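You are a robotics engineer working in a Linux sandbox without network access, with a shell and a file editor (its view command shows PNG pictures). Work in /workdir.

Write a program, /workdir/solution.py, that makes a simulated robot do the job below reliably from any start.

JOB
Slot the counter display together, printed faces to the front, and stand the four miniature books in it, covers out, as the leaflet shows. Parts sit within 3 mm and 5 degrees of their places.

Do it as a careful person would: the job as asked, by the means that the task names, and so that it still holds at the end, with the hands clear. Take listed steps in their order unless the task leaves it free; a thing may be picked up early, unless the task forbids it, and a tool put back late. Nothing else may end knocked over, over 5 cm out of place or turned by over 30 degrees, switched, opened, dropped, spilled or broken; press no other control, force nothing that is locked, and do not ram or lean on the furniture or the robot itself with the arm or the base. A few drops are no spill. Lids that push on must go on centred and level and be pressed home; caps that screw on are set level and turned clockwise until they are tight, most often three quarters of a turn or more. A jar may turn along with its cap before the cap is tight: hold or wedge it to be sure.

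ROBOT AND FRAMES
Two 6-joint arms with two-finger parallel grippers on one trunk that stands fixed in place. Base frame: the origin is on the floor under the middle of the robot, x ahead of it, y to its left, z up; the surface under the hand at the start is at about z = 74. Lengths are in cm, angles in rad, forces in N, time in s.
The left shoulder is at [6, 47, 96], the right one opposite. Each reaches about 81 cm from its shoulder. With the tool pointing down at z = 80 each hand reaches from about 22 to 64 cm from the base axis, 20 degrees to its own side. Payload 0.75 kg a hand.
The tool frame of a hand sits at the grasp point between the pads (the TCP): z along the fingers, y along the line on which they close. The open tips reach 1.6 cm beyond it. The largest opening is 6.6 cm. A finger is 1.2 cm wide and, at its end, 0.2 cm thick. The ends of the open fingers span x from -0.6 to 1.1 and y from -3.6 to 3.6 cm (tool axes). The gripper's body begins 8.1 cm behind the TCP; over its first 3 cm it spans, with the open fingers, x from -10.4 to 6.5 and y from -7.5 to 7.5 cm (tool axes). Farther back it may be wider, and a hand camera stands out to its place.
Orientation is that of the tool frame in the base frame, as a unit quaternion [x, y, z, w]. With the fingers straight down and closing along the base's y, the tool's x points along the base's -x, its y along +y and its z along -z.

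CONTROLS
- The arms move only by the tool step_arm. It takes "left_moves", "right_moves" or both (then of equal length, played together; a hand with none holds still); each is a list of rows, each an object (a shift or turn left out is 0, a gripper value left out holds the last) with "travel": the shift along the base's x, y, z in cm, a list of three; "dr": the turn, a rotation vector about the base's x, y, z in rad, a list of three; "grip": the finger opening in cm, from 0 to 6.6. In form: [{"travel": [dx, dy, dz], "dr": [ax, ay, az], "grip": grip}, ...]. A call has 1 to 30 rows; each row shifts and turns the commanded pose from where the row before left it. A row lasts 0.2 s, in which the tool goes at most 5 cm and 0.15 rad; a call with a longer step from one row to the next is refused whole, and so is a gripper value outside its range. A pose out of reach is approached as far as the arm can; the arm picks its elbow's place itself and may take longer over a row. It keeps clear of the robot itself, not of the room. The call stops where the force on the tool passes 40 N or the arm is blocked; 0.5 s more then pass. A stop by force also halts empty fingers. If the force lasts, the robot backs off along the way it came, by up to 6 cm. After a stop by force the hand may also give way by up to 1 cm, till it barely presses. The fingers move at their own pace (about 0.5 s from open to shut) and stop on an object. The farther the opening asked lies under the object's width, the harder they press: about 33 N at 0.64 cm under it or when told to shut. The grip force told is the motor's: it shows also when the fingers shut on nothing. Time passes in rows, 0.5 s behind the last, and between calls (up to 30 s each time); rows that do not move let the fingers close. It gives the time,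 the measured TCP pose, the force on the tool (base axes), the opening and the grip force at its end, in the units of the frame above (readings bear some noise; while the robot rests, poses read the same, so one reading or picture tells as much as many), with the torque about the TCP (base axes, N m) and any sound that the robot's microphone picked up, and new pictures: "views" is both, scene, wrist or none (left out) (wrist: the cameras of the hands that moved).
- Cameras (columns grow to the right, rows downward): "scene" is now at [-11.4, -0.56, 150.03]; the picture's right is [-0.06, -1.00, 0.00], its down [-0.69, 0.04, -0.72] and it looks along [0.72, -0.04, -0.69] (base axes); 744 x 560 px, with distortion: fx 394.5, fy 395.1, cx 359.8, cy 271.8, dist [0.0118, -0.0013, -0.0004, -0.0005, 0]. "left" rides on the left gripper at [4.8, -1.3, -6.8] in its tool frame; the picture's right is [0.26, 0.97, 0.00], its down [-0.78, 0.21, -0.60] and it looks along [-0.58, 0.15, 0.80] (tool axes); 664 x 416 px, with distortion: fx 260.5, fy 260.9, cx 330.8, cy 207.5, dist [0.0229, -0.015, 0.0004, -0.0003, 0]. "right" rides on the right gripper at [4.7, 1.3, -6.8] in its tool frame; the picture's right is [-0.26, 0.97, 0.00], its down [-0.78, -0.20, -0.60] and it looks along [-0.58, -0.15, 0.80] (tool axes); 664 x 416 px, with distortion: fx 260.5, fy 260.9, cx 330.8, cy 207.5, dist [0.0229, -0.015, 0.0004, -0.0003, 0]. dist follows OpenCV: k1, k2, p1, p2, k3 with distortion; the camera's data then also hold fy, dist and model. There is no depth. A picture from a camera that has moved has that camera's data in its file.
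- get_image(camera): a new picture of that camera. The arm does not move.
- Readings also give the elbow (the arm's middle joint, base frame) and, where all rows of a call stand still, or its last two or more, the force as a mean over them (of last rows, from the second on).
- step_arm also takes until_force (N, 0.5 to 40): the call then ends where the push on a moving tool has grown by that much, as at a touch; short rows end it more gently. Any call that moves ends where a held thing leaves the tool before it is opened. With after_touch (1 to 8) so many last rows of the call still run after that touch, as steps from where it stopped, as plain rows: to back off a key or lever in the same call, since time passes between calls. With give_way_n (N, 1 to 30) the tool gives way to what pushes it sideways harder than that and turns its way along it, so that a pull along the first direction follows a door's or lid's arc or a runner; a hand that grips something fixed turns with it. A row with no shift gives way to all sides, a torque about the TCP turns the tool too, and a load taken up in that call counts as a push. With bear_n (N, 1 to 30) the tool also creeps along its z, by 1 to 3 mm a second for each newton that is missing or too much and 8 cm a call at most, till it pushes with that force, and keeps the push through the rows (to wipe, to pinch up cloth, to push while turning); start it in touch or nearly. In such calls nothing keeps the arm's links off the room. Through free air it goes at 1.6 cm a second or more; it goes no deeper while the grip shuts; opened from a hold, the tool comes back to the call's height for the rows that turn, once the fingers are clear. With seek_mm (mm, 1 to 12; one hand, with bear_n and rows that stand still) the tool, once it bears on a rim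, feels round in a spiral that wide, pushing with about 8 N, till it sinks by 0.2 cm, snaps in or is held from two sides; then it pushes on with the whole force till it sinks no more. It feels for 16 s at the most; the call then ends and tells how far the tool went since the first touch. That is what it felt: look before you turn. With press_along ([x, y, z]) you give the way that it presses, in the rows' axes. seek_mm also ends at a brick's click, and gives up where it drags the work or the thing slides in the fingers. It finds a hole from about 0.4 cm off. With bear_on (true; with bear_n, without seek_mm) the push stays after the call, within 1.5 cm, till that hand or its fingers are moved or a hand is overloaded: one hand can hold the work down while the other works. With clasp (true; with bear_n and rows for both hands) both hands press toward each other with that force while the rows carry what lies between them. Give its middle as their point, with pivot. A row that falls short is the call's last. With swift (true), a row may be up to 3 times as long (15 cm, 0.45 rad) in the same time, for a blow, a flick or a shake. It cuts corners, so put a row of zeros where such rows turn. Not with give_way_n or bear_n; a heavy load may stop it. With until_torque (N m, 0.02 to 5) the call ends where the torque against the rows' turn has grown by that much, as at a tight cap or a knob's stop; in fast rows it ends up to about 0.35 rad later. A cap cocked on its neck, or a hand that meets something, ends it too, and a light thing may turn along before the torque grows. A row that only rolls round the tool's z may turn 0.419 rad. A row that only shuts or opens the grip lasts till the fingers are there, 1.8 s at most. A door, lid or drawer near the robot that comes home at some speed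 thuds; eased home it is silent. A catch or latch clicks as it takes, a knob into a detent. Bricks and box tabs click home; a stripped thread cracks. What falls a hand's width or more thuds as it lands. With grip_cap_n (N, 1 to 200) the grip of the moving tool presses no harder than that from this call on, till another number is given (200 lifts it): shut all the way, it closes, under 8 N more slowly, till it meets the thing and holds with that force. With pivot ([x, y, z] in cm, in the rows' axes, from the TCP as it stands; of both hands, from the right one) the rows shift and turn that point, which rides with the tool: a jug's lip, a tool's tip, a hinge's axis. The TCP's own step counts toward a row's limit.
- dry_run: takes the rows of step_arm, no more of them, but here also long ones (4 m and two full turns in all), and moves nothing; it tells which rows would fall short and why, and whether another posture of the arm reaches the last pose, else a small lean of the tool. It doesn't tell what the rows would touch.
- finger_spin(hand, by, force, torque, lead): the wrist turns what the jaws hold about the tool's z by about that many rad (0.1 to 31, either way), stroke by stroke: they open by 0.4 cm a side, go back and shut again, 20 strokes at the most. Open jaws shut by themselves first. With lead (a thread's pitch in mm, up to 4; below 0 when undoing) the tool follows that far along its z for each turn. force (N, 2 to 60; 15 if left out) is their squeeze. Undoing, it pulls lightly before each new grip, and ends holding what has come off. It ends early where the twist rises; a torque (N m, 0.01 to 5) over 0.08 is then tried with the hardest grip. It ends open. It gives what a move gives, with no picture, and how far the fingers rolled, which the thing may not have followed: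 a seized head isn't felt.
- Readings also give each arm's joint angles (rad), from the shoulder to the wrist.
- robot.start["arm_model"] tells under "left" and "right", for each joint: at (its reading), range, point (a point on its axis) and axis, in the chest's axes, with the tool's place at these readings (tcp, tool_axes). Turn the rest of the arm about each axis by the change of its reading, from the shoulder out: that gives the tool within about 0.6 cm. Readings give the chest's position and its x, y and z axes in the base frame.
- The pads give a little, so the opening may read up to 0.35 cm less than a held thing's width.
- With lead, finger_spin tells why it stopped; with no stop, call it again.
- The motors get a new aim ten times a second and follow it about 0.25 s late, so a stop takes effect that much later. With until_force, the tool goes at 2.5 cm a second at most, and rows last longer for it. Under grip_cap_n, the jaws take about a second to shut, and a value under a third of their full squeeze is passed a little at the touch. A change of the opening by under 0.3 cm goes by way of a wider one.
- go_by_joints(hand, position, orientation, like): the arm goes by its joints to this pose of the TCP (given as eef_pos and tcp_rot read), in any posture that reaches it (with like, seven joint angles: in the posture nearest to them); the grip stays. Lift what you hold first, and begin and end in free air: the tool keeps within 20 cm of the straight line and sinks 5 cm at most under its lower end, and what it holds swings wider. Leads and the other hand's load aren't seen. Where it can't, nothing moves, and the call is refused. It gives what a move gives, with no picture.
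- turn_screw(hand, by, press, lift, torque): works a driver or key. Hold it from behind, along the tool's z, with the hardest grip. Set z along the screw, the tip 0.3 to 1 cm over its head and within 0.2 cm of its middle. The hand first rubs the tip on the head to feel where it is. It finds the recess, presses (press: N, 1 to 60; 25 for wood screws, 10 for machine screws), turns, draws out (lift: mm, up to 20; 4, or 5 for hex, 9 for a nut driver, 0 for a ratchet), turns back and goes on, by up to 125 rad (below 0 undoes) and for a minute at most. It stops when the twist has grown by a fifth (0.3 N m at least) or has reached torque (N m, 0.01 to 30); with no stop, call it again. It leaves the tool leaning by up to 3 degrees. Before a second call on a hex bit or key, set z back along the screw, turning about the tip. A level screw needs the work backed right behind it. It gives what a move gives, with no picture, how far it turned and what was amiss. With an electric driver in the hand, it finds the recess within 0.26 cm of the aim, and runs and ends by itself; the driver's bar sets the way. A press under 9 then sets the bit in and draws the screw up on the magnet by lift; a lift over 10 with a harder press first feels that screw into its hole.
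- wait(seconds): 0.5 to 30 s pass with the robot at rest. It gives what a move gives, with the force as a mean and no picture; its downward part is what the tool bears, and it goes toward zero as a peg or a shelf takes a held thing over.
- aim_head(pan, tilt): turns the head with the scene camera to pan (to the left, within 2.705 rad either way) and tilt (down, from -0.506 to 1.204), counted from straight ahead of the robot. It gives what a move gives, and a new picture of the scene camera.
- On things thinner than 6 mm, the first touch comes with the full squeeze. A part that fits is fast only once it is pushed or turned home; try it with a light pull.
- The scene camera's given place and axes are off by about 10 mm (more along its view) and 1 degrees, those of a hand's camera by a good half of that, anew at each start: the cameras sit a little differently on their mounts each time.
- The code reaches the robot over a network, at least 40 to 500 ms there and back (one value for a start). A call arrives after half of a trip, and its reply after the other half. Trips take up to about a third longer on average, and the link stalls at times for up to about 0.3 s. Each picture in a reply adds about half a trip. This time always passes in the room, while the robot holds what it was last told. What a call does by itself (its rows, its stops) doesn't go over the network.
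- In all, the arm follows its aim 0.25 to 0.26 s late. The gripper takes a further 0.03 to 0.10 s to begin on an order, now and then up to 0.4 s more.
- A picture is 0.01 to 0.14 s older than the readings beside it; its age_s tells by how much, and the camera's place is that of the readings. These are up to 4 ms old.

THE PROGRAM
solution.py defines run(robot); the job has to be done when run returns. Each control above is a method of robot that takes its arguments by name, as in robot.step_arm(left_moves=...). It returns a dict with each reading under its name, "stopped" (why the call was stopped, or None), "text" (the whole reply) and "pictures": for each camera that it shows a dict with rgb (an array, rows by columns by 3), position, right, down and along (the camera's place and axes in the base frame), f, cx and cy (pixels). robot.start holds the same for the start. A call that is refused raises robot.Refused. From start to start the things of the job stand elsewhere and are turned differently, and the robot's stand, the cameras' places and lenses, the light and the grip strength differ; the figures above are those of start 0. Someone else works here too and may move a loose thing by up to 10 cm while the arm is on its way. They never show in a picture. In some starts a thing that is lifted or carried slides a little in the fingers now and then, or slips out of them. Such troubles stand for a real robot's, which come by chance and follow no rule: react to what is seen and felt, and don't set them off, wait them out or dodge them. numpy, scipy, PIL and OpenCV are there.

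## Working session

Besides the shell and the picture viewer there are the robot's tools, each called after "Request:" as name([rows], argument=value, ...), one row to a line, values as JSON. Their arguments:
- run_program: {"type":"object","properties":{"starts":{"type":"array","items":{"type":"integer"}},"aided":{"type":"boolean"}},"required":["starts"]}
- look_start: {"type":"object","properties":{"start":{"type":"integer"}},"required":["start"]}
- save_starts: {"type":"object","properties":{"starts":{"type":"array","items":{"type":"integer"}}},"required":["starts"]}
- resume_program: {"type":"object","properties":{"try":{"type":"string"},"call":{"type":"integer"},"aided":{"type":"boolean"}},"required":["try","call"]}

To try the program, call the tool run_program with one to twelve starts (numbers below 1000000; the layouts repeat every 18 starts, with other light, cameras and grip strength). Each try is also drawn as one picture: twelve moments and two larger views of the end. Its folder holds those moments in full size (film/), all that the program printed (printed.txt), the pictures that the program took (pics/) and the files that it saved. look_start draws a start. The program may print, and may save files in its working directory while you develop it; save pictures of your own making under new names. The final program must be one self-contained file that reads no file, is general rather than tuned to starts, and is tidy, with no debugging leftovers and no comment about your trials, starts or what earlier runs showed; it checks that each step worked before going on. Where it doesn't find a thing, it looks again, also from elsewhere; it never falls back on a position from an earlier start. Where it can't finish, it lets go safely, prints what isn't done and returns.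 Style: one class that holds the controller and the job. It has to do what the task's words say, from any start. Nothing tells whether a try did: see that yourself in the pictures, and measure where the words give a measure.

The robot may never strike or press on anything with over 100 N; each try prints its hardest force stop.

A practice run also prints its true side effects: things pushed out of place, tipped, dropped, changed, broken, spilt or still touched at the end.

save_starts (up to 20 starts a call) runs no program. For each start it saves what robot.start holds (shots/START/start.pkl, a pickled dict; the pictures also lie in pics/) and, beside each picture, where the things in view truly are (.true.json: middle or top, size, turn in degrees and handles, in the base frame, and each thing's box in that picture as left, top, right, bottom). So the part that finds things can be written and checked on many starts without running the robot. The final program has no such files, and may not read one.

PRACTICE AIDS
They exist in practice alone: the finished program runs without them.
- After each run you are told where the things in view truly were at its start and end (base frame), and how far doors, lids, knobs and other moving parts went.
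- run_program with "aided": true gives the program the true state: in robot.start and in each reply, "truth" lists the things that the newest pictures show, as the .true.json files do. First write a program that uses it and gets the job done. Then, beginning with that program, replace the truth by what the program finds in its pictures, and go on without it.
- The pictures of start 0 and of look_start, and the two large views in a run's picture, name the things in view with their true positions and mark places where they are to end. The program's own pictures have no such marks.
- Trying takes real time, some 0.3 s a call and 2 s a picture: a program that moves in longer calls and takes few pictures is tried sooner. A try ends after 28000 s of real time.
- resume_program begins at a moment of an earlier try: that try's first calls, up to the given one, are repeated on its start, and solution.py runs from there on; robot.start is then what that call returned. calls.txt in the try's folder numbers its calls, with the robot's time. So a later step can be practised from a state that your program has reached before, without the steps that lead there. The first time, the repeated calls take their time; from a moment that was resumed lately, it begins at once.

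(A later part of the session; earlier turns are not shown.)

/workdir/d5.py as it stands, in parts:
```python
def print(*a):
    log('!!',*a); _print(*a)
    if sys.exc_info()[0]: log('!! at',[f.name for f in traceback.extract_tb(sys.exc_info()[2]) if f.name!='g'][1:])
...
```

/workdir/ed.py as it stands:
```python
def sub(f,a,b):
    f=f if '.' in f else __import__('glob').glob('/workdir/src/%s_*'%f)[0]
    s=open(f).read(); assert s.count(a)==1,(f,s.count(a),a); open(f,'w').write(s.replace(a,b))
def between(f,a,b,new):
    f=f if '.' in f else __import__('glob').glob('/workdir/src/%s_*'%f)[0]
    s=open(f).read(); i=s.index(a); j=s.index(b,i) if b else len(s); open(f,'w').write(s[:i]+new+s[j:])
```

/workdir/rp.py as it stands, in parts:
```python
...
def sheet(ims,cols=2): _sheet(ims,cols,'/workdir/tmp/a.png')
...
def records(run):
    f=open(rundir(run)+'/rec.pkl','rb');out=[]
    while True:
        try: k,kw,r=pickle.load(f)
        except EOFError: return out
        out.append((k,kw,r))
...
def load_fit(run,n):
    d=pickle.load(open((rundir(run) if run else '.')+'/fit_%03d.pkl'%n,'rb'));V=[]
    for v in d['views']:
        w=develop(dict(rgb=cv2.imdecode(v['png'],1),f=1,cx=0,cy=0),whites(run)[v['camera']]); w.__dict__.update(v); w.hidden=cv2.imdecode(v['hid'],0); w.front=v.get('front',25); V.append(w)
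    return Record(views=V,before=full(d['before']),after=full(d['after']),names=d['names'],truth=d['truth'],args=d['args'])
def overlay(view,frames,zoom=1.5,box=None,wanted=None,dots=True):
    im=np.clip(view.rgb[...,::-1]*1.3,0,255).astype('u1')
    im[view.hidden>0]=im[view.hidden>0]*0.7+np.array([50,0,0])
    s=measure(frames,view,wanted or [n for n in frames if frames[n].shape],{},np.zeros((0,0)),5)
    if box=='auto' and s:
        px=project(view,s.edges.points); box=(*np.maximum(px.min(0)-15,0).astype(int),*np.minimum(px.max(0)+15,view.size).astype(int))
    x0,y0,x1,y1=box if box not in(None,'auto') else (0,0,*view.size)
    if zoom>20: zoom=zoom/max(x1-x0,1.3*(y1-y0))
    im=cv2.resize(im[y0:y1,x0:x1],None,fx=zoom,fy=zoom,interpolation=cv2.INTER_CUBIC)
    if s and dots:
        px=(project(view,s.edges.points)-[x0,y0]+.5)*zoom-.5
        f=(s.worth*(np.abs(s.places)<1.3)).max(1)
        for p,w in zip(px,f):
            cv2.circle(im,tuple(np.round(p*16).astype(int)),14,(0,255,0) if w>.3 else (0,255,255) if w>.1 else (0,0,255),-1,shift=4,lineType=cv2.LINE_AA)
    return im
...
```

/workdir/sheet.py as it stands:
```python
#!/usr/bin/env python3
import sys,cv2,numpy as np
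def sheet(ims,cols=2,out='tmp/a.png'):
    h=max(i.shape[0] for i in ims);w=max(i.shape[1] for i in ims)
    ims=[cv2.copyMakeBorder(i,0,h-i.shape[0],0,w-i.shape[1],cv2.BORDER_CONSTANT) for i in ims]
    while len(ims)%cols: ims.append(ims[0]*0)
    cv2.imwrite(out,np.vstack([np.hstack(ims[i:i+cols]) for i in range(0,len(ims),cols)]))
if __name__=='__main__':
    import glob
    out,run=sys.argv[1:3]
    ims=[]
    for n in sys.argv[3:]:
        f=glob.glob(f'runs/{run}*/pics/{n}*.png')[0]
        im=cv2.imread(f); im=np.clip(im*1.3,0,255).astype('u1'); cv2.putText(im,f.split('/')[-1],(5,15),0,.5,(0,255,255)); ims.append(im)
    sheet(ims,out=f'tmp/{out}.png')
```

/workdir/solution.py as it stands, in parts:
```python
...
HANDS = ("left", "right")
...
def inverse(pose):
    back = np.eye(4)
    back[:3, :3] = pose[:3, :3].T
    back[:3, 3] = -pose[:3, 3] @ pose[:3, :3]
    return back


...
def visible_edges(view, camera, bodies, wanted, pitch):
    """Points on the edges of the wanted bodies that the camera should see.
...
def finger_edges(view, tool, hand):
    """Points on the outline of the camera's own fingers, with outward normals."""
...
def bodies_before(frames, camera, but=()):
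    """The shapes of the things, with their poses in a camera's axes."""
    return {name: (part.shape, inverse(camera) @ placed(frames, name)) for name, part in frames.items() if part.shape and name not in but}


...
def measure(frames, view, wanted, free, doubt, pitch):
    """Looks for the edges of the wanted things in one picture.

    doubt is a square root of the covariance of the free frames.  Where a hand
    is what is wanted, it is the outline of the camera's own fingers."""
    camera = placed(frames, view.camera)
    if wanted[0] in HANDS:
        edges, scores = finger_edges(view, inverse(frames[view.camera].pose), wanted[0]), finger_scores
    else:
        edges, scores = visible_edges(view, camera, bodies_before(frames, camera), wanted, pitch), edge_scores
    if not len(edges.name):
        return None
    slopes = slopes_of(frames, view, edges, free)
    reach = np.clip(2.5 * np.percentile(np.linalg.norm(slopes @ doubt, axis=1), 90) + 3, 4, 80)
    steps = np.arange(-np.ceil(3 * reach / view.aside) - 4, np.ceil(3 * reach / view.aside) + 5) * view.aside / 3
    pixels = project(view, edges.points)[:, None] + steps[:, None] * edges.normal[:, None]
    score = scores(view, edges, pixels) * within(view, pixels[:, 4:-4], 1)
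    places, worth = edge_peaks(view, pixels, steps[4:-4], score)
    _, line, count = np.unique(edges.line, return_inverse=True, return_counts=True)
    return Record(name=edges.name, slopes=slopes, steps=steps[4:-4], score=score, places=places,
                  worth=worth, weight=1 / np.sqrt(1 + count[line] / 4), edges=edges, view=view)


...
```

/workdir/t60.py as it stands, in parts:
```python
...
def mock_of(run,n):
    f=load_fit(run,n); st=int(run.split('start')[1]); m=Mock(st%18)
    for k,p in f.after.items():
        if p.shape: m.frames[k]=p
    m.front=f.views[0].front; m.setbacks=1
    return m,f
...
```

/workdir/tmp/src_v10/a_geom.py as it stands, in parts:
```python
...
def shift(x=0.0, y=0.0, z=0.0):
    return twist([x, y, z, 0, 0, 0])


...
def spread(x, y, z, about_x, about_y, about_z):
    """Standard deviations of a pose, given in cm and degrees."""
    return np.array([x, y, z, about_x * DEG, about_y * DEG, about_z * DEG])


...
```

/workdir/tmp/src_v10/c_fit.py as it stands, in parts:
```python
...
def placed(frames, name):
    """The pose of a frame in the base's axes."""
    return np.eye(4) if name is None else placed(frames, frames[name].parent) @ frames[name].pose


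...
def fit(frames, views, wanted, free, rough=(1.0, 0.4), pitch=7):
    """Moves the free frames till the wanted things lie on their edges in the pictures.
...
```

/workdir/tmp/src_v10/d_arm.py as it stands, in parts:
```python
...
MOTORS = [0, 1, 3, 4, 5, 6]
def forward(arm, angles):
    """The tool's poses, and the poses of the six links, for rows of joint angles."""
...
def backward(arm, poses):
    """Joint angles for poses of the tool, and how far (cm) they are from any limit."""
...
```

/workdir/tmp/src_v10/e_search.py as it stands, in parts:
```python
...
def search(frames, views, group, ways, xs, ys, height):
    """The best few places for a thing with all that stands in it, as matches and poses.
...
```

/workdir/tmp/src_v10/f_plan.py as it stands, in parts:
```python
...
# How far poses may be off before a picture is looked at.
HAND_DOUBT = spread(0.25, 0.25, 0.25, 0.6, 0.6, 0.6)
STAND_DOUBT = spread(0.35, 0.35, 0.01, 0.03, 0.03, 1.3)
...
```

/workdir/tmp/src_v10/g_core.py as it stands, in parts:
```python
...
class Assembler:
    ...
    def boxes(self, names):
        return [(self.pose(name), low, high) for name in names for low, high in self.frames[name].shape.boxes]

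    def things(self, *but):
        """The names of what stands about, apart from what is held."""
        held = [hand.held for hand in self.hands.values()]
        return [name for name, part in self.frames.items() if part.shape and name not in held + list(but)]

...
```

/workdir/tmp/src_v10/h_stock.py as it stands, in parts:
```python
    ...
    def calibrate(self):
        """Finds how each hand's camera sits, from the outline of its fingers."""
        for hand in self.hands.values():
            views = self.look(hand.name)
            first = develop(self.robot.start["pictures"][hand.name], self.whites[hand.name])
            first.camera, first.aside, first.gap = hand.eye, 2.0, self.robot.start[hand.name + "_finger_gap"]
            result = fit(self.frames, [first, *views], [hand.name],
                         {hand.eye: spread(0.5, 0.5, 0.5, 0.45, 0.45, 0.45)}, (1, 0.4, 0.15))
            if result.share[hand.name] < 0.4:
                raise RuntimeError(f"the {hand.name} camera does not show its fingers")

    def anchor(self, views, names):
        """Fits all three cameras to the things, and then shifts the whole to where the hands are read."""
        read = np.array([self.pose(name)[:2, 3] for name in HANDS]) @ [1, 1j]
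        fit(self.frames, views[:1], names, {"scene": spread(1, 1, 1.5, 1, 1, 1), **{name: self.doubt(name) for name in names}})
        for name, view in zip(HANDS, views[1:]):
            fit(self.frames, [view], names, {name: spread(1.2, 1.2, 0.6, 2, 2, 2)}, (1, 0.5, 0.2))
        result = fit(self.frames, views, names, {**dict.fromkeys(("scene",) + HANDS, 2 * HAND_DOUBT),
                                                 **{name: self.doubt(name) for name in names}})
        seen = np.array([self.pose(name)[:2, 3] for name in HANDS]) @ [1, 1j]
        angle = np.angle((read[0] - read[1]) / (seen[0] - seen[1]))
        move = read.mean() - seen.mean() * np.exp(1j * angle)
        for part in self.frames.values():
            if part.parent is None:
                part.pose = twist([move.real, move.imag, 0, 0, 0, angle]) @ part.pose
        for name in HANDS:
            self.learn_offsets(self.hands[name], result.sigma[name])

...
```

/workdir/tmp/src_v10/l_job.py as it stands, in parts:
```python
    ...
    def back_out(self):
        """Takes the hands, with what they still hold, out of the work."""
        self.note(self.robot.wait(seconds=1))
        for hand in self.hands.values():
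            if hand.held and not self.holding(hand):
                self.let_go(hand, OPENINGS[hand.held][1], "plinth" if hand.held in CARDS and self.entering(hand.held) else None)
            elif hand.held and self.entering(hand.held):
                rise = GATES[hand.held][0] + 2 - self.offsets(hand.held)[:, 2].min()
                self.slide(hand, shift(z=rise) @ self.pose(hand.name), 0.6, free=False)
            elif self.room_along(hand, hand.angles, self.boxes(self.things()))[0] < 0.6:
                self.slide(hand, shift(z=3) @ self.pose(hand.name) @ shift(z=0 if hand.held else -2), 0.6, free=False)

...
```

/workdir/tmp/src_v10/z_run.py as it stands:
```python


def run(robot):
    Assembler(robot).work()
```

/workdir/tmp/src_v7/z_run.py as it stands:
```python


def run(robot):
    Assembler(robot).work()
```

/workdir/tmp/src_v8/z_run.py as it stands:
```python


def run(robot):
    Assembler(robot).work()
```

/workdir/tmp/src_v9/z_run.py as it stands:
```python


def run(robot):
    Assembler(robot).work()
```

```bash
cd /workdir && W=190 ./lg2 031_start130 "TAKE left side" | grep -vE "^\[[0-9]+ [0-9]+s\] (lip|header|middle|back|red|green|yellow|blue|cross holder|side holder|step) " | head -100
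```

```text
[392 574s] TAKE left side cost 2.0 tilt 50 across .3 up [0 .05 1.]
[393 577s] reckon left [. 0 2. -3. -2. 16.]
[395 577s] fit#84 left+scene left side 151/0.39 moved [.03 .09 0 -.19 .01 -.2] err [.39 -1.44 -.] -.5 1.1s
[396 581s] stroke l miss [.01 -.09 -.19] rot [0 -.1 -.3]
[398 581s] fit#85 left+scene left side 132/0.42 moved [.02 -.07 0 -1.35 -.02 -.9] err [.43 -1.34 .] -1.4 .9s
[399 584s] stroke l miss [.05 .11 .07] rot [-.1 .2 -.3]
[400 590s] THRUST l miss [-.04 .12 .19] rot [-.1 0 -.1]
[401 591s] gap left .0 -> .22
[404 604s] reckon right [. 0 . 8. 0 -3.]
[406 604s] fit#86 left+right left side 275/0.64 moved [.35 -.37 .06 .21 -.65 .28] err [-.01 -2.06 -.03] -.8 .6s
[406 604s] fit#87 left+right left side 275/0.64 moved [-.03 .09 -.15 .41 -.31 .01] err [-.01 -2.08 -.04] -.8 .8s
[407 607s] stroke l miss [.21 -.01 .11] rot [. -.3 -.4]
[408 610s] stroke l miss [.04 .15 .05] rot [0 0 -.1]
[409 612s] stroke l miss [-.1 .16 -.07] rot [.2 .1 .1]
[410 614s] stroke l miss [-.07 -.05 -.08] rot [-.2 0 -.1]
[412 614s] fit#88 left+right left side 259/0.65 moved [-.09 .04 .01 0 .45 -.13] err [-.11 -2.07 -.02] -1.0 .3s
[412 614s] fit#89 left+right left side 259/0.64 moved [-.14 -.02 .02 -.08 .49 .02] err [-.13 -2.04 -.03] -1.0 .4s
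[412 614s] LINED left side ends [-.07 .1 1.79] [-.07 -.02 1.68] lean -.2 mid [. .07 1.74] true [-.05 -.01 1.8] yaw 0 tilt 0 Fz 1.7
[413 619s] THRUST l miss [-.01 -.02 .14] rot [.3 -.1 -.]
[415 619s] fit#90 left+right left side 235/0.68 moved [-.05 0 .01 -.45 .19 -.26] err [-.1 -1.97 -.05] -.8 .6s
[415 619s] fit#91 left+right left side 236/0.67 moved [-.05 -.08 0 -.61 .23 -.16] err [-.09 -1.97 -.06] -.8 .6s
[415 619s] PUSHED to .80 left side ends [-.1 .04 .99] [-.1 -.09 .96] lean -.3 mid [-.09 .01 .97] true [-.01 -.14 1.] yaw 0 tilt 1 Fz 1.6
[416 623s] THRUST l miss [-.04 .03 .1] rot [.3 -.1 -.3]
[418 623s] fit#92 left+right left side 237/0.63 moved [-.03 -.06 .02 .1 .3 .3] err [-.06 -2.03 .02] -.3 .8s
[418 623s] fit#93 left+right left side 236/0.65 moved [-.08 -.02 .01 .18 .43 .3] err [-.07 -2.04 .03] -.2 1.2s
[418 623s] PUSHED to -.10 left side ends [. -.03 -.08] [. 0 -.07] lean .6 mid [0 -.09 -.07] true [-.06 -.23 .] yaw 0 tilt 1 Fz 2.5
[420 626s] gap left 2.2 -> 2.24
[423 628s] fit#94 left+right left side 266/0.82 moved [-.12 .06 .04 -1.41 .33 -.09] err [-.11 -2.09 .01] -.5 .6s
[423 628s] FREE fault .02 left side ends [-.03 -.05 .02] [-.03 -.04 .01] lean -.6 mid [-.02 .04 .01] true [-.05 -.01 .] yaw 0 tilt 0 Fz -1.2
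[423 628s] == checkpoint left side
[424 631s] reckon right [0 11. 0 . -9. .]
[424 631s] TAKE right side cost 2.0 tilt 50 across .3 up [0 .05 1.]
[427 634s] fit#95 left+scene right side 83/0.54 moved [-.03 -.21 .01 .28 .02 .44] err [.37 -1.74 -.03] -.0 .7s
[428 637s] stroke l miss [-.12 .08 -.11] rot [.1 0 -.2]
[430 637s] fit#96 left+scene right side 174/0.39 moved [-.09 -.04 0 .01 -.01 -.33] err [.27 -1.76 -.03] -.3 .5s
[431 641s] stroke l miss [.12 .04 .04] rot [-.2 -.1 -.2]
[432 646s] THRUST l miss [. .18 -.02] rot [-.5 .2 .1]
[433 647s] gap left .0 -> .19
[436 657s] reckon left [. 0 . -1. 2. .]
[438 657s] fit#97 left+right right side 231/0.52 moved [.39 -.17 -.18 .29 -.27 .42] err [-.23 -1.65 .01] -.3 .5s
[438 657s] fit#98 left+right right side 225/0.54 moved [.12 .04 -.22 -.56 -.56 -1.17] err [-.17 -1.53 .04] -1.7 .5s
[439 661s] stroke l miss [.17 .11 .25] rot [-.1 -.5 .1]
[440 663s] stroke l miss [-.04 -.04 -.14] rot [. .4 -.1]
[442 663s] fit#99 left+right right side 209/0.45 moved [-.15 .01 .23 -.48 -.11 -.02] err [-.32 -1.59 .05] .1 .4s
[442 663s] fit#100 left+right right side 208/0.45 moved [-.09 -.05 .1 -.23 -.15 .18] err [-.31 -1.59 .05] .0 .5s
[442 663s] LINED right side ends [-.19 .06 1.98] [-.19 .03 1.92] lean -.5 mid [-.15 .11 1.95] true [-.21 .16 1.9] yaw -1 tilt 1 Fz 1.1
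[443 668s] THRUST l miss [.29 -.19 .48] rot [0 -.7 -.4]
[444 672s] wiggle .25 [.41 -.08 1.01] [.41 -.16 1.2]
[445 675s] wiggle .35 [.17 -.09 .19] [.17 -.13 .24]
[447 675s] fit#101 left+right right side 210/0.49 moved [-.21 -.02 .16 -.22 1.27 .07] err [-.28 -1.71 .07] .1 .5s
[447 675s] fit#102 left+right right side 207/0.45 moved [-.3 -.46 .09 -3.39 1.83 -.4] err [-.28 -1.74 .08] -.2 .5s
[447 675s] PUSHED to .80 right side ends [-.11 0 .55] [-.11 -.03 .33] lean -.4 mid [.02 .05 .44] true [.09 .06 .3] yaw 0 tilt 1 Fz .1
[448 678s] THRUST l miss [.26 -.03 .3] rot [. -.3 .1]
[449 681s] wiggle .25 [.51 .03 .13] [.51 .01 .31]
[451 681s] fit#103 left+right right side 205/0.48 moved [-.59 -.05 .02 .15 2.93 .15] err [-.17 -1.67 .12] .2 .5s
[451 681s] fit#104 left+right right side 206/0.44 moved [-.56 -.49 .14 -3.43 3.16 -.09] err [-.18 -1.7 .11] -.1 .5s
[451 681s] PUSHED to -.10 right side ends [-.12 0 .49] [-.13 -.03 .05] lean .2 mid [.16 -.04 .26] true [.21 -.13 .1] yaw 0 tilt 2 Fz 5.3
!! Trouble: the right side does not go home
!! at ['assemble', 'fit_in', 'fit_in', 'lower']
[453 686s] RECOVER
[457 690s] fit#105 scene+left+right cross holder 259/0.78 moved [.31 -.05 0 0 .01 -.06] err [-.08 -1.95 -.] -.8 1.7s
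[461 716s] fit#106 scene+left+right cross holder 298/0.76 moved [-.03 -.1 0 . 0 -.84] err [-.18 -1.94 -.] -1.7 .7s
[462 744s] reckon right [. 0 . 0 . 2.]
[465 744s] fit#107 scene+left+right cross holder 353/0.72 moved [0 .17 0 0 -.01 1.01] err [-.02 -1.91 -.] -.7 .6s
[465 744s] fit#108 scene+left+right red 9/0.61 moved [. 0 . 0 . .] err [1.39 .03 -.81] -129.8 1.5s
[465 744s] fit#109 scene+left+right red 14/0.93 moved [.05 -.11 0 -2.46 .61 -.22] err [.59 -2.8 .29] -8.0 4.0s
[465 744s] left side [47.52 -8.53 74.58] -60 err [.15 -1.62 -.02] -.1 
[465 744s] plinth [41.02 -12.29 74.] -150 err [.12 -1.59 .] -.1 [8.82 9.]
[466 774s] reckon left [. 0 . -4. 0 .]
[469 778s] fit#110 left+right right side 209/0.55 moved [-.19 -.35 -.03 -.14 .1 -.54] err [-.24 -1.55 .06] -.8 .7s
[469 778s] fit#111 left+right right side 208/0.52 moved [-.02 -.01 .03 -.81 -.17 -1.29] err [-.19 -1.44 .11] -1.8 .9s
[470 781s] stroke l miss [.15 .14 .11] rot [0 -.1 .2]
[471 784s] stroke l miss [.09 -.35 .2] rot [-.4 -.3 -.1]
[472 786s] stroke l miss [-.06 .2 -.12] rot [. .3 .3]
[473 788s] stroke l miss [.03 -.22 .] rot [-.1 -.1 -.4]
[475 788s] fit#112 left+right right side 217/0.48 moved [-.16 .02 .25 -.55 .09 -.17] err [-.33 -1.54 -.] .1 .6s
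[475 788s] fit#113 left+right right side 214/0.49 moved [-.13 -.04 .08 -1.01 -.04 -1.43] err [-.26 -1.43 .02] -1.5 .5s
[476 792s] stroke l miss [.08 .09 .06] rot [-.1 0 .]
[477 795s] stroke l miss [-.07 -.11 -.06] rot [0 0 .1]
[478 797s] stroke l miss [.09 .29 .01] rot [-.1 -.2 .3]
[479 800s] stroke l miss [.08 -.2 .07] rot [.1 -.1 -.4]
[481 800s] fit#114 left+right right side 221/0.47 moved [-.12 0 . -.36 .05 -.39] err [-.25 -1.51 .02] -.2 1.0s
[481 800s] fit#115 left+right right side 215/0.48 moved [-.06 .02 .03 -.63 .06 -1.51] err [-.19 -1.41 .06] -1.7 .7s
[482 803s] stroke l miss [.07 .19 -.] rot [.1 -.1 -.1]
[483 806s] stroke l miss [.06 -.26 -.03] rot [-.1 -.2 -.1]
[484 808s] stroke l miss [-.05 .15 -.06] rot [-.3 .1 .]
[485 810s] stroke l miss [.1 0 .14] rot [-.1 -.2 .1]
[487 810s] fit#116 left+right right side 218/0.48 moved [-.1 .05 .11 -.79 .14 -.42] err [-.21 -1.47 .] -.7 .6s
[487 810s] fit#117 left+right right side 218/0.47 moved [-.02 -.1 .02 -1.51 .27 -1.24] err [-.11 -1.43 .03] -2.0 .5s
[487 810s] LINED right side ends [.04 .07 1.94] [.04 .06 2.04] lean -.6 mid [-.02 .14 1.99] true [-.03 .24 2.1] yaw 0 tilt 1 Fz .5
[488 816s] THRUST l miss [.11 -.07 .36] rot [.2 -.3 -.4]
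[489 819s] wiggle .25 [.04 -.14 .56] [.04 -.19 .59]
[491 819s] fit#118 left+right right side 207/0.48 moved [-.22 -.02 .23 -.36 .81 .12] err [-.18 -1.53 .11] -.5 1.0s
[491 819s] fit#119 left+right right side 205/0.45 moved [-.18 -.46 .08 -3.11 .91 .12] err [-.2 -1.54 .13] -.8 1.3s
[491 819s] PUSHED to .80 right side ends [-.14 .01 .98] [-.14 -.07 .78] lean -.6 mid [-.01 .06 .88] true [-.05 .02 .7] yaw 0 tilt 0 Fz .4
[492 822s] THRUST l miss [-.02 -.11 .13] rot [. -.1 -.4]
[494 822s] fit#120 left+right right side 215/0.48 moved [-.09 0 .05 .2 .62 .23] err [-.25 -1.44 .08] -.5 1.0s
[494 822s] fit#121 left+right right side 208/0.48 moved [-.16 .02 .03 -.92 .71 -1.72] err [-.17 -1.34 .08] -2.3 1.3s
[494 822s] PUSHED to -.10 right side ends [.04 -.22 .06] [.04 -.15 -.04] lean .5 mid [.11 -.25 .01] true [-.01 -.12 .] yaw 0 tilt 1 Fz 3.4
[496 826s] gap left 2.2 -> 2.2
```

```bash
cd /workdir && python3 - <<'EOF'
from ed import *
between('h','''            result = fit(self.frames, [first, *views], [hand.name],''','''    def anchor(''','''            given = self.frames[hand.eye].pose
            for along in (0, 1.5, -1.5, 3, -3):
                self.frames[hand.eye].pose = given @ shift(z=along)
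                result = fit(self.frames, [first, *views], [hand.name], {hand.eye: MOUNT_DOUBT}, (1, 0.4, 0.15))
                if result.share[hand.name] > 0.85 - 0.05 * self.setbacks:
                    break
            else:
                self.frames[hand.eye].pose = given
                raise RuntimeError(f"the {hand.name} camera does not show its fingers")

''')
sub('f','''HAND_DOUBT = ''','''MOUNT_DOUBT = spread(0.5, 0.5, 0.9, 0.45, 0.45, 0.45)
HAND_DOUBT = ''')
EOF
cat > t65.py <<'EOF'
from t60 import *
m,f=mock_of('031_start130',121); rec=records('031_start130'); h=m.hands['left']
for i in (494,496,497,498): print(i,rec[i][0],rec[i][2].get('left_joint angles'),rec[i][2].get('left_eef_pos'))
q=np.array(rec[496][2]['left_joint angles'])[MOTORS]; T=forward(h.arm,q)[0][0]; print(T)
for d in (0,1,2,3,4,5): print(d,backward(h.arm,T@shift(z=-d)),backward(h.arm,shift(z=d)@T)[1])
print(placed(f.after,'left'))
EOF
python3 t65.py; tail -32 runs/031_start130/log.txt | cut -c1-200
```

```text
494 get_image None None
496 step_arm [1.131, 0.866, 0.0, 1.115, -0.332, 0.286, 0.489] [37.37, -15.25, 86.44]
497 wait [1.131, 0.866, 0.0, 1.115, -0.332, 0.286, 0.489] [37.37, -15.25, 86.47]
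498 step_arm [1.131, 0.864, 0.0, 1.114, -0.333, 0.288, 0.489] [37.35, -15.28, 86.56]
[[ -0.41   0.81   0.41  37.32]
 [  0.48   0.58  -0.66 -15.28]
 [ -0.78  -0.07  -0.63  86.4 ]
 [  0.     0.     0.     1.  ]]
0 (array([[ 1.13,  0.87,  1.11, -0.33,  0.29,  0.49]]), array([2.14])) [2.14]
1 (array([[ 1.13,  0.83,  1.17, -0.35,  0.27,  0.51]]), array([1.81])) [2.64]
2 (array([[ 1.13,  0.79,  1.22, -0.37,  0.26,  0.53]]), array([1.53])) [3.15]
3 (array([[ 1.14,  0.75,  1.27, -0.39,  0.25,  0.55]]), array([1.3])) [3.68]
4 (array([[ 1.14,  0.72,  1.31, -0.41,  0.24,  0.57]]), array([1.1])) [4.23]
5 (array([[ 1.14,  0.68,  1.35, -0.43,  0.24,  0.59]]), array([0.94])) [4.79]
[[ -0.28   0.87   0.4   35.17]
 [  0.52   0.49  -0.7  -18.27]
 [ -0.81   0.01  -0.59  86.94]
 [  0.     0.     0.     1.  ]]
[487 810s]   fit#117 left+right right side 218/0.47 moved [-0.02 -0.1   0.02 -1.51  0.27 -1.24] err [-0.11 -1.43  0.03] -2.0 0.5s
[487 810s]  LINED right side ends [0.04 0.07 1.94] [0.04 0.06 2.04] lean -0.6 mid [-0.02  0.14  1.99] true [-0.03  0.24  2.1 ] yaw 0 tilt 1 Fz 0.5
[488 816s]    THRUST l miss [ 0.11 -0.07  0.36] rot [ 0.2 -0.3 -0.4]
[489 819s]    wiggle 0.25 [ 0.04 -0.14  0.56] [ 0.04 -0.19  0.59]
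[491 819s]   fit#118 left+right right side 207/0.48 moved [-0.22 -0.02  0.23 -0.36  0.81  0.12] err [-0.18 -1.53  0.11] -0.5 1.0s
[491 819s]   fit#119 left+right right side 205/0.45 moved [-0.18 -0.46  0.08 -3.11  0.91  0.12] err [-0.2  -1.54  0.13] -0.8 1.3s
[491 819s]  PUSHED to 0.80 right side ends [-0.14  0.01  0.98] [-0.14 -0.07  0.78] lean -0.6 mid [-0.01  0.06  0.88] true [-0.05  0.02  0.7 ] yaw 0 tilt 0 Fz 0.4
[492 822s]    THRUST l miss [-0.02 -0.11  0.13] rot [ 0.  -0.1 -0.4]
[494 822s]   fit#120 left+right right side 215/0.48 moved [-0.09 -0.    0.05  0.2   0.62  0.23] err [-0.25 -1.44  0.08] -0.5 1.0s
[494 822s]   fit#121 left+right right side 208/0.48 moved [-0.16  0.02  0.03 -0.92  0.71 -1.72] err [-0.17 -1.34  0.08] -2.3 1.3s
[494 822s]  PUSHED to -0.10 right side ends [ 0.04 -0.22  0.06] [ 0.04 -0.15 -0.04] lean 0.5 mid [ 0.11 -0.25  0.01] true [-0.01 -0.12  0.  ] yaw 0 tilt 1 Fz 3.4
[496 826s]   gap left 2.2 -> 2.2
!! Trouble: the left hand cannot reach
!! at ['assemble', 'fit_in', 'fit_in', 'let_go', 'slide', 'slide', 'path_for']
[497 827s] RECOVER
!! Trouble: the left hand finds no free way
!! at ['take_stock', 'take_stock', 'park', 'travel']
[499 834s] RECOVER
!! Trouble: the left hand finds no free way
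!! at ['take_stock', 'take_stock', 'park', 'travel']
[500 837s] RECOVER
!! Trouble: the left hand finds no free way
!! at ['take_stock', 'take_stock', 'park', 'travel']
[501 840s] RECOVER
!! Trouble: the left hand finds no free way
!! at ['take_stock', 'take_stock', 'park', 'travel']
[502 844s] RECOVER
!! Trouble: the left hand finds no free way
!! at ['take_stock', 'take_stock', 'park', 'travel']
[504 846s] END left side fault 0.00 true [-0.04  0.03  0.  ] yaw 0 tilt 0
[504 846s] END right side fault 0.04 true [-0.05  0.02  0.  ] yaw 0 tilt 0
!! Not in place: right side, step, back, middle, lip, header, red, green, yellow, blue
```

```bash
cd /workdir && python3 - <<'EOF'
from ed import *
sub('l','self.boxes(self.things()))[0] < 0.6:','self.boxes(self.things()))[0] < min(0.3 + 0.4 * self.setbacks, 1.9):')
EOF
cat sm; grep -h "END" runs/031_*/log.txt | python3 -c "
import sys,re,numpy as np,collections
D=collections.defaultdict(list)
for l in sys.stdin:
    m=re.search(r'END ([a-z ]+) fault (\S+) true \[([^]]*)\] yaw (\S+) tilt (\S+)',l)
    if m: D[m[1]].append([*map(float,m[3].split()),(float(m[4])+90)%180-90,float(m[5])])
for k,v in D.items():
    v=np.array(v); print(k,len(v),'mean',v.mean(0).round(2),'sd',v.std(0).round(2),'maxdist',np.sort(np.linalg.norm(v[:,:3],axis=1))[-3:].round(2),'yaw',np.abs(v[:,3]).max())
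"; grep -hE "FREE fault 0\.(1[5-9]|[2-9])" runs/031_*/log.txt | cut -c1-190
```

```text
#!/bin/bash
# sm RUN : summary of all starts of a run
for d in runs/$1_*; do echo "== $d"; ./lg2 $(basename $d) | grep -E "!! |FREE|END|Error|PUT" | sed -E 's/^\[([0-9]+) ([0-9]+)s\] FREE fault ([^ ]+) ([a-z ]+) ends.*/\4@\2(\3)/; s/^\[.*END ([a-z ]+) fault [^ ]+ true/\1/; s/ yaw -?0//; s/ tilt 0//; s/^\[[0-9]+ [0-9]+s\] PUT ([a-z]+).*/put-\1/' | tr -d "'" | tr '\n' ' ' | sed 's/!! /\n  /g' | cut -c1-700; echo; done
left side 12 mean [-0.01  0.    0.    0.    0.  ] sd [0.06 0.05 0.   0.41 0.  ] maxdist [0.1  0.11 0.14] yaw 1.0
right side 12 mean [-0.01 -0.    0.    0.    0.  ] sd [0.04 0.05 0.   0.41 0.  ] maxdist [0.08 0.1  0.11] yaw 1.0
step 11 mean [-0.02  0.04  0.    0.    0.  ] sd [0.07 0.05 0.   0.43 0.  ] maxdist [0.13 0.15 0.17] yaw 1.0
back 11 mean [ 0.01 -0.01  0.    0.    0.  ] sd [0.09 0.04 0.   0.43 0.  ] maxdist [0.13 0.13 0.15] yaw 1.0
middle 11 mean [ 0.   -0.01  0.    0.    0.  ] sd [0.06 0.04 0.   0.43 0.  ] maxdist [0.08 0.11 0.12] yaw 1.0
lip 11 mean [ 0.01 -0.01  0.    0.18  0.09] sd [0.08 0.05 0.   0.39 0.29] maxdist [0.11 0.14 0.17] yaw 1.0
header 11 mean [0.03 0.01 0.   0.   0.  ] sd [0.1  0.06 0.   0.43 0.  ] maxdist [0.15 0.15 0.2 ] yaw 1.0
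red 11 mean [ 0.01 -0.    0.    0.91  0.  ] sd [0.06 0.07 0.   0.67 0.  ] maxdist [0.12 0.13 0.13] yaw 2.0
green 11 mean [-0.02 -0.    0.    0.36  0.  ] sd [0.08 0.05 0.   0.48 0.  ] maxdist [0.09 0.16 0.17] yaw 1.0
yellow 11 mean [ 0.   -0.05  0.    0.18  0.  ] sd [0.07 0.08 0.   0.57 0.  ] maxdist [0.13 0.2  0.2 ] yaw 1.0
blue 11 mean [-0.03 -0.02  0.    0.64  0.  ] sd [0.07 0.04 0.   0.48 0.  ] maxdist [0.12 0.13 0.13] yaw 1.0
[410 790s] FREE fault 0.17 red ends [ 0.08 -0.16 -0.04] [ 0.08 -0.13 -0.03] lean 0.0 mid [ 0.08 -0.15 -0.04] true [ 0.17 -0.15 -0.  ] yaw 1 tilt 0 Fz -1.6
[549 1034s] FREE fault 0.22 blue ends [-0.05 -0.24 -0.  ] [-0.05 -0.19 -0.  ] lean 0.0 mid [-0.05 -0.22 -0.  ] true [-0.01 -0.23 -0.  ] yaw 1 tilt 0 Fz -1.6
[315 611s] FREE fault 0.18 header ends [-0.18 -0.06 -0.01] [-0.18 -0.04  0.03] lean 0.4 mid [-0.19 -0.08  0.01] true [-0.22 -0.01  0.  ] yaw 1 tilt 0 Fz -1.6
[370 722s] FREE fault 0.15 yellow ends [ 0.06 -0.14 -0.04] [ 0.06 -0.13 -0.04] lean 0.0 mid [ 0.06 -0.14 -0.04] true [ 0.11 -0.17 -0.  ] yaw 0 tilt 0 Fz -1.1
[403 925s] FREE fault 0.22 green ends [-0.13 -0.2  -0.03] [-0.13 -0.16 -0.02] lean 0.0 mid [-0.13 -0.18 -0.03] true [-0.17 -0.06 -0.  ] yaw 0 tilt 0 Fz -0.1
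[509 1143s] FREE fault 0.31 red ends [-0.24 -0.19 -0.01] [-0.24 -0.2  -0.01] lean 0.0 mid [-0.24 -0.2  -0.01] true [-0.29 -0.21 -0.  ] yaw 0 tilt 0 Fz -1.2
[160 320s] FREE fault 0.15 step ends [-0.11 -0.12 -0.01] [-0.11  0.01 -0.01] lean 0.0 mid [-0.11 -0.06 -0.01] true [-0.13 -0.08  0.  ] yaw -179 tilt 0 Fz -0.7
[477 939s] FREE fault 0.15 red ends [-0.08 -0.13 -0.03] [-0.08 -0.11 -0.03] lean 0.0 mid [-0.08 -0.12 -0.03] true [-0.05 -0.12 -0.  ] yaw 0 tilt 0 Fz -1.1
[178 370s] FREE fault 0.15 step ends [ 0.04  0.12 -0.02] [ 0.04 -0.04 -0.02] lean 0.0 mid [ 0.04  0.04 -0.02] true [0.06 0.03 0.  ] yaw 179 tilt 0 Fz -1.4
[399 841s] FREE fault 0.20 yellow ends [-0.17 -0.18 -0.04] [-0.17 -0.   -0.04] lean 0.0 mid [-0.17 -0.09 -0.04] true [-0.13 -0.   -0.  ] yaw 2 tilt 0 Fz -1.1
[434 903s] FREE fault 0.22 yellow ends [ 0.18 -0.18 -0.03] [ 0.18 -0.07 -0.03] lean 0.0 mid [ 0.18 -0.12 -0.03] true [ 0.17 -0.09 -0.  ] yaw 1 tilt 0 Fz -1.6
[443 840s] FREE fault 0.18 green ends [-0.11 -0.15 -0.02] [-0.11 -0.13 -0.02] lean -0.0 mid [-0.11 -0.14 -0.02] true [-0.18 -0.19 -0.  ] yaw 0 tilt 0 Fz -1.6
[371 793s] FREE fault 0.17 yellow ends [-0.11 -0.18 -0.03] [-0.11 -0.08 -0.03] lean 0.0 mid [-0.11 -0.13 -0.03] true [-0.11 -0.   -0.  ] yaw 0 tilt 0 Fz -1.8
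```

```bash
cd /workdir && grep -n "fit#.* step " runs/031_start126/log.txt | cut -c1-70 | sed -n '8,12p'; grep -n "fit#.* step " runs/031_start125/log.txt | cut -c1-70 | sed -n '4,8p'; a=$(grep "fit#.*left+right step " runs/031_start126/log.txt | sed -n 1p | sed -E 's/.*fit#([0-9]+).*/\1/'); b=$(grep "fit#.*left+right step " runs/031_start125/log.txt | sed -n 1p | sed -E 's/.*fit#([0-9]+).*/\1/'); python3 - <<EOF
from rp import *
ims=[]
for r,n in (('031_start126',$a),('031_start125',$b)):
    f=load_fit(r,n); ims+=[np.clip(f.views[0].rgb[...,::-1],0,255).astype('u1')]
ims.append(cv2.imread('/workdir/start0/pics/000_scene.png')[:416,40:704])
sheet(ims,3)
EOF
```

```text
127:[144 349s]   fit#41 left+right step 151/0.90 moved [-0.01  0.01  0
130:[148 355s]   fit#42 left+right step 142/0.91 moved [ 0.01 -0.04  0
132:[151 359s]   fit#43 left+right step 146/0.97 moved [ 0.03  0.01  0
135:[155 367s]   fit#44 left+right step 143/0.94 moved [-0.06  0.06 -0
138:[158 372s]   fit#45 left+right step 137/0.93 moved [ 0.01 -0.03  0
125:[136 268s]   fit#31 left+right step 154/0.94 moved [ 0.01  0.01  0
127:[139 271s]   fit#32 left+right step 155/0.93 moved [ 0.01  0.02 -0
130:[143 276s]   fit#33 left+right step 161/0.95 moved [ 0.04 -0.05 -0
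132:[146 279s]   fit#34 left+right step 158/0.95 moved [-0.02  0.03  0
137:[152 290s]   fit#35 left+right step 152/0.92 moved [-0.07 -0.04 -0
```

View /workdir/tmp/a.png

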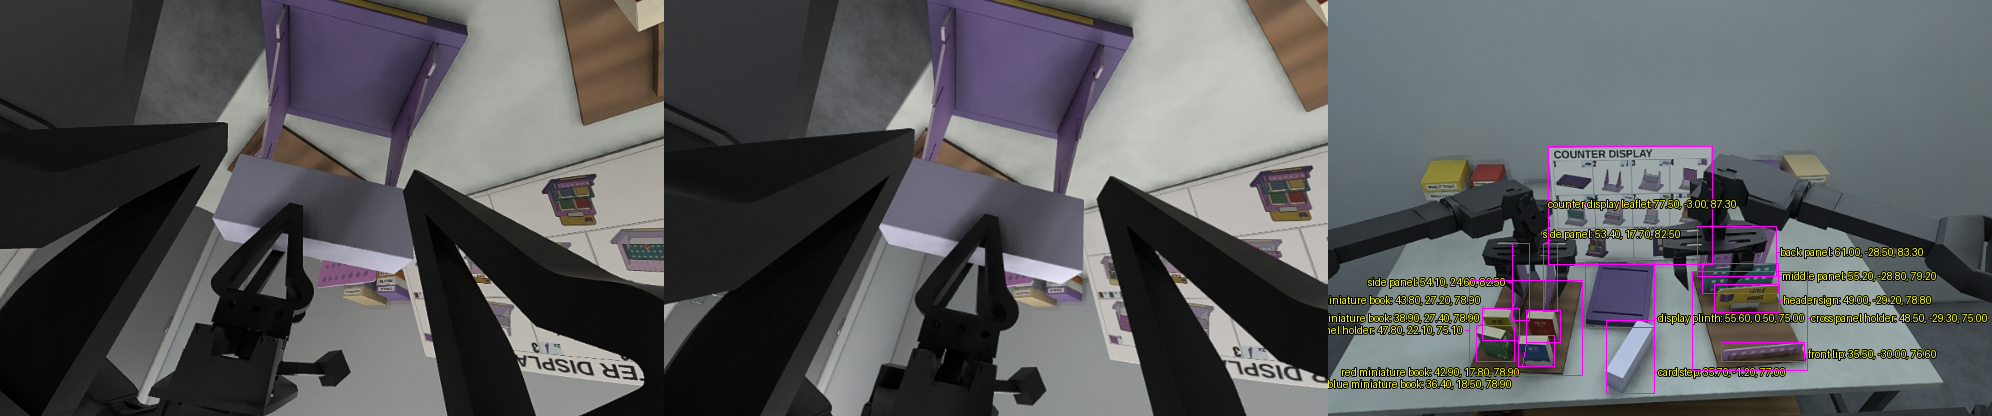

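```bash
cd /workdir && cat build.py && python3 - <<'EOF'
from ed import *
sub('c',"weight=1 / np.sqrt(1 + count[line] / 4), edges=edges, view=view)","weight=1 / np.sqrt(1 + count[line] / 4))")
sub('rp.py',"""    s=measure(frames,view,wanted or [n for n in frames if frames[n].shape],{},np.zeros((0,0)),5)
""","""    wanted=wanted or [n for n in frames if frames[n].shape]
    s=measure(frames,view,wanted,{},np.zeros((0,0)),5)
    if s:
        cam=placed(frames,view.camera)
        s.edges=finger_edges(view,inverse(frames[view.camera].pose),wanted[0]) if wanted[0] in HANDS else visible_edges(view,cam,bodies_before(frames,cam),wanted,5)
""")
EOF
./build.py && python3 -m pyflakes solution.py; python3 - <<'EOF'
import re,ast
s=open('/workdir/solution.py').read(); t=ast.parse(s)
names=[n.name for n in ast.walk(t) if isinstance(n,ast.FunctionDef)]+[x.id for n in t.body if isinstance(n,ast.Assign) for x in n.targets if isinstance(x,ast.Name)]
print([n for n in names if len(re.findall(r'\b'+n+r'\b',s))<2])
kw={k.arg for n in ast.walk(t) if isinstance(n,ast.Call) and getattr(n.func,'id','')=='Record' for k in n.keywords}
print([k for k in kw if not re.search(r'\.'+k+r'\b',s)])
L=s.split('\n'); print(len(L),max(map(len,L)),sum(len(l)>130 for l in L))
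EOF
python3 rp.py 031_start130 7 && echo ok
```

```text
#!/usr/bin/env python3
"""build.py [dev script]: solution.py from src, with the dev harness if a script is named"""
import glob,sys
s=''.join(open(f).read() for f in sorted(glob.glob('/workdir/src/[a-y]_*.py')))
if len(sys.argv)>1: s+='\n\n'+open('/workdir/harness.py').read()+'\n\n'+open(sys.argv[1]).read()
else: s+=open('/workdir/src/z_run.py').read()
compile(s,'solution.py','exec')
open('/workdir/solution.py','w').write(s)
['untwist', '__init__']
[]
2214 144 14
ok
python3.13: No module named pyflakes
```

```bash
cd /workdir; ls; wc -l src/*.py; cat build.py; grep -n "untwist" -r --include=*.py . | grep -v "^./tmp" | grep -v "^./runs" | head -20
```

```text
an1.py
an2.py
an3.py
build.py
d1.py
d2.py
d3.py
d4.py
d5.py
d6.py
dev.py
e1.py
e2.py
e3.py
e4.py
e5.py
ed.py
explib.py
fingcal.py
fn.sh
geo.py
harness.py
kin.py
lg
lg2
m1.py
m2.py
m3.py
mk.sh
mock.py
p1.py
p2.py
p3.py
p4.py
p5.py
pics
rf.py
rf2.py
rp.py
runs
sheet.py
shots
slips.py
sm
solution.py
src
start0
t1.py
t10.py
t11.py
t12.py
t13.py
t14.py
t15.py
t16.py
t17.py
t18.py
t19.py
t2.py
t20.py
t21.py
t22.py
t23.py
t24.py
t25.py
t26.py
t27.py
t28.py
t29.py
t3.py
t30.py
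t31.py
t32.py
t33.py
t34.py
t35.py
t36.py
t37.py
t38.py
t39.py
t4.py
t40.py
t41.py
t42.py
t43.py
t44.py
t45.py
t46.py
t47.py
t48.py
t49.py
t5.py
t50.py
t51.py
t52.py
t53.py
t54.py
t55.py
t56.py
t57.py
t58.py
t59.py
t6.py
t60.py
t61.py
t62.py
t63.py
t64.py
t65.py
t7.py
t8.py
t9.py
tmp
   258 src/a_geom.py
   216 src/b_vision.py
   152 src/c_fit.py
   129 src/d_arm.py
   142 src/e_search.py
   153 src/f_plan.py
   459 src/g_core.py
   114 src/h_stock.py
   232 src/i_take.py
   211 src/j_fit.py
    79 src/k_books.py
    64 src/l_job.py
     4 src/z_run.py
  2213 total
#!/usr/bin/env python3
"""build.py [dev script]: solution.py from src, with the dev harness if a script is named"""
import glob,sys
s=''.join(open(f).read() for f in sorted(glob.glob('/workdir/src/[a-y]_*.py')))
if len(sys.argv)>1: s+='\n\n'+open('/workdir/harness.py').read()+'\n\n'+open(sys.argv[1]).read()
else: s+=open('/workdir/src/z_run.py').read()
compile(s,'solution.py','exec')
open('/workdir/solution.py','w').write(s)
./t7.py:9:    print(untwist(inverse(N)@M0),untwist(inverse(N)@M))
./t63.py:13:        out.append('%s %.2f %s sig %s'%(h[0],r.share[h],untwist(inverse(b)@a.frames[h+' eye'].pose)*[1,1,1,57,57,57],r.sigma[h+' eye'][:3]))
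./src/a_geom.py:46:def untwist(pose):
./t64.py:23:            res.append((r.share[h],*untwist(inverse(b)@a.frames[h+' eye'].pose)*[1,1,1,57,57,57]))
./solution.py:46:def untwist(pose):
./t15.py:20:                x=untwist(inverse(M)@fr[h+' eye'].pose)
./harness.py:64:              'moved',untwist(inverse(placed(before,names[0]))@s.pose(names[0]))*[1,1,1,1/DEG,1/DEG,1/DEG],'err',s.error(names[0]),'%.1fs'%(time.time()-t))
./t14.py:6:        R.setdefault(n,[]).append(untwist(inverse(tr[h].pose)@tr[n].pose)/[1,1,1,DEG,DEG,DEG])
./t13.py:12:        e=untwist(inverse(tr[n].pose)@c[0][1]);a=wrap(2*e[5]/DEG)/2
./t23.py:18:        out+=['foot y %.2f'%o[1,3],'hold',untwist(g['right hold'].pose)[[1,3,5]]*[1,57,57]]
./d4.py:20:            P=a.pose('plinth'); a.note(a.robot.wait(seconds=.5)); a.expect(name,*HANDS); a.report(name,' end'); a.say('     plinth moved',untwist(inverse(P)@a.pose('plinth'))[[0,1,5]]*[1,1,57])
./t19.py:17:    s=untwist(h.pose); s[[1,3,5]]=0; h.pose=twist(s)
./t48.py:13:    print(run,n,name,ok,(untwist(inverse(b)@a.pose(name))*[1,1,1,57,57,57]).round(2),'was',(untwist(inverse(b)@placed(f.after,name))*[1,1,1,57,57,57]).round(2),a.refit(f.views,f.names).share[name],time.time()-t)
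./t6.py:9:    x=untwist(M@inverse(M0))
./t17.py:7:    print('   ',' '.join('%s%s'%(n[:3],(untwist(inverse(SEATS[n])@fr[n].pose)*[1,1,1,1/DEG,1/DEG,1/DEG]).round(2)[[0,1,2,3]]) for n in ORDER[:7] if fr[n].parent=='plinth').replace('  ',' '))
```

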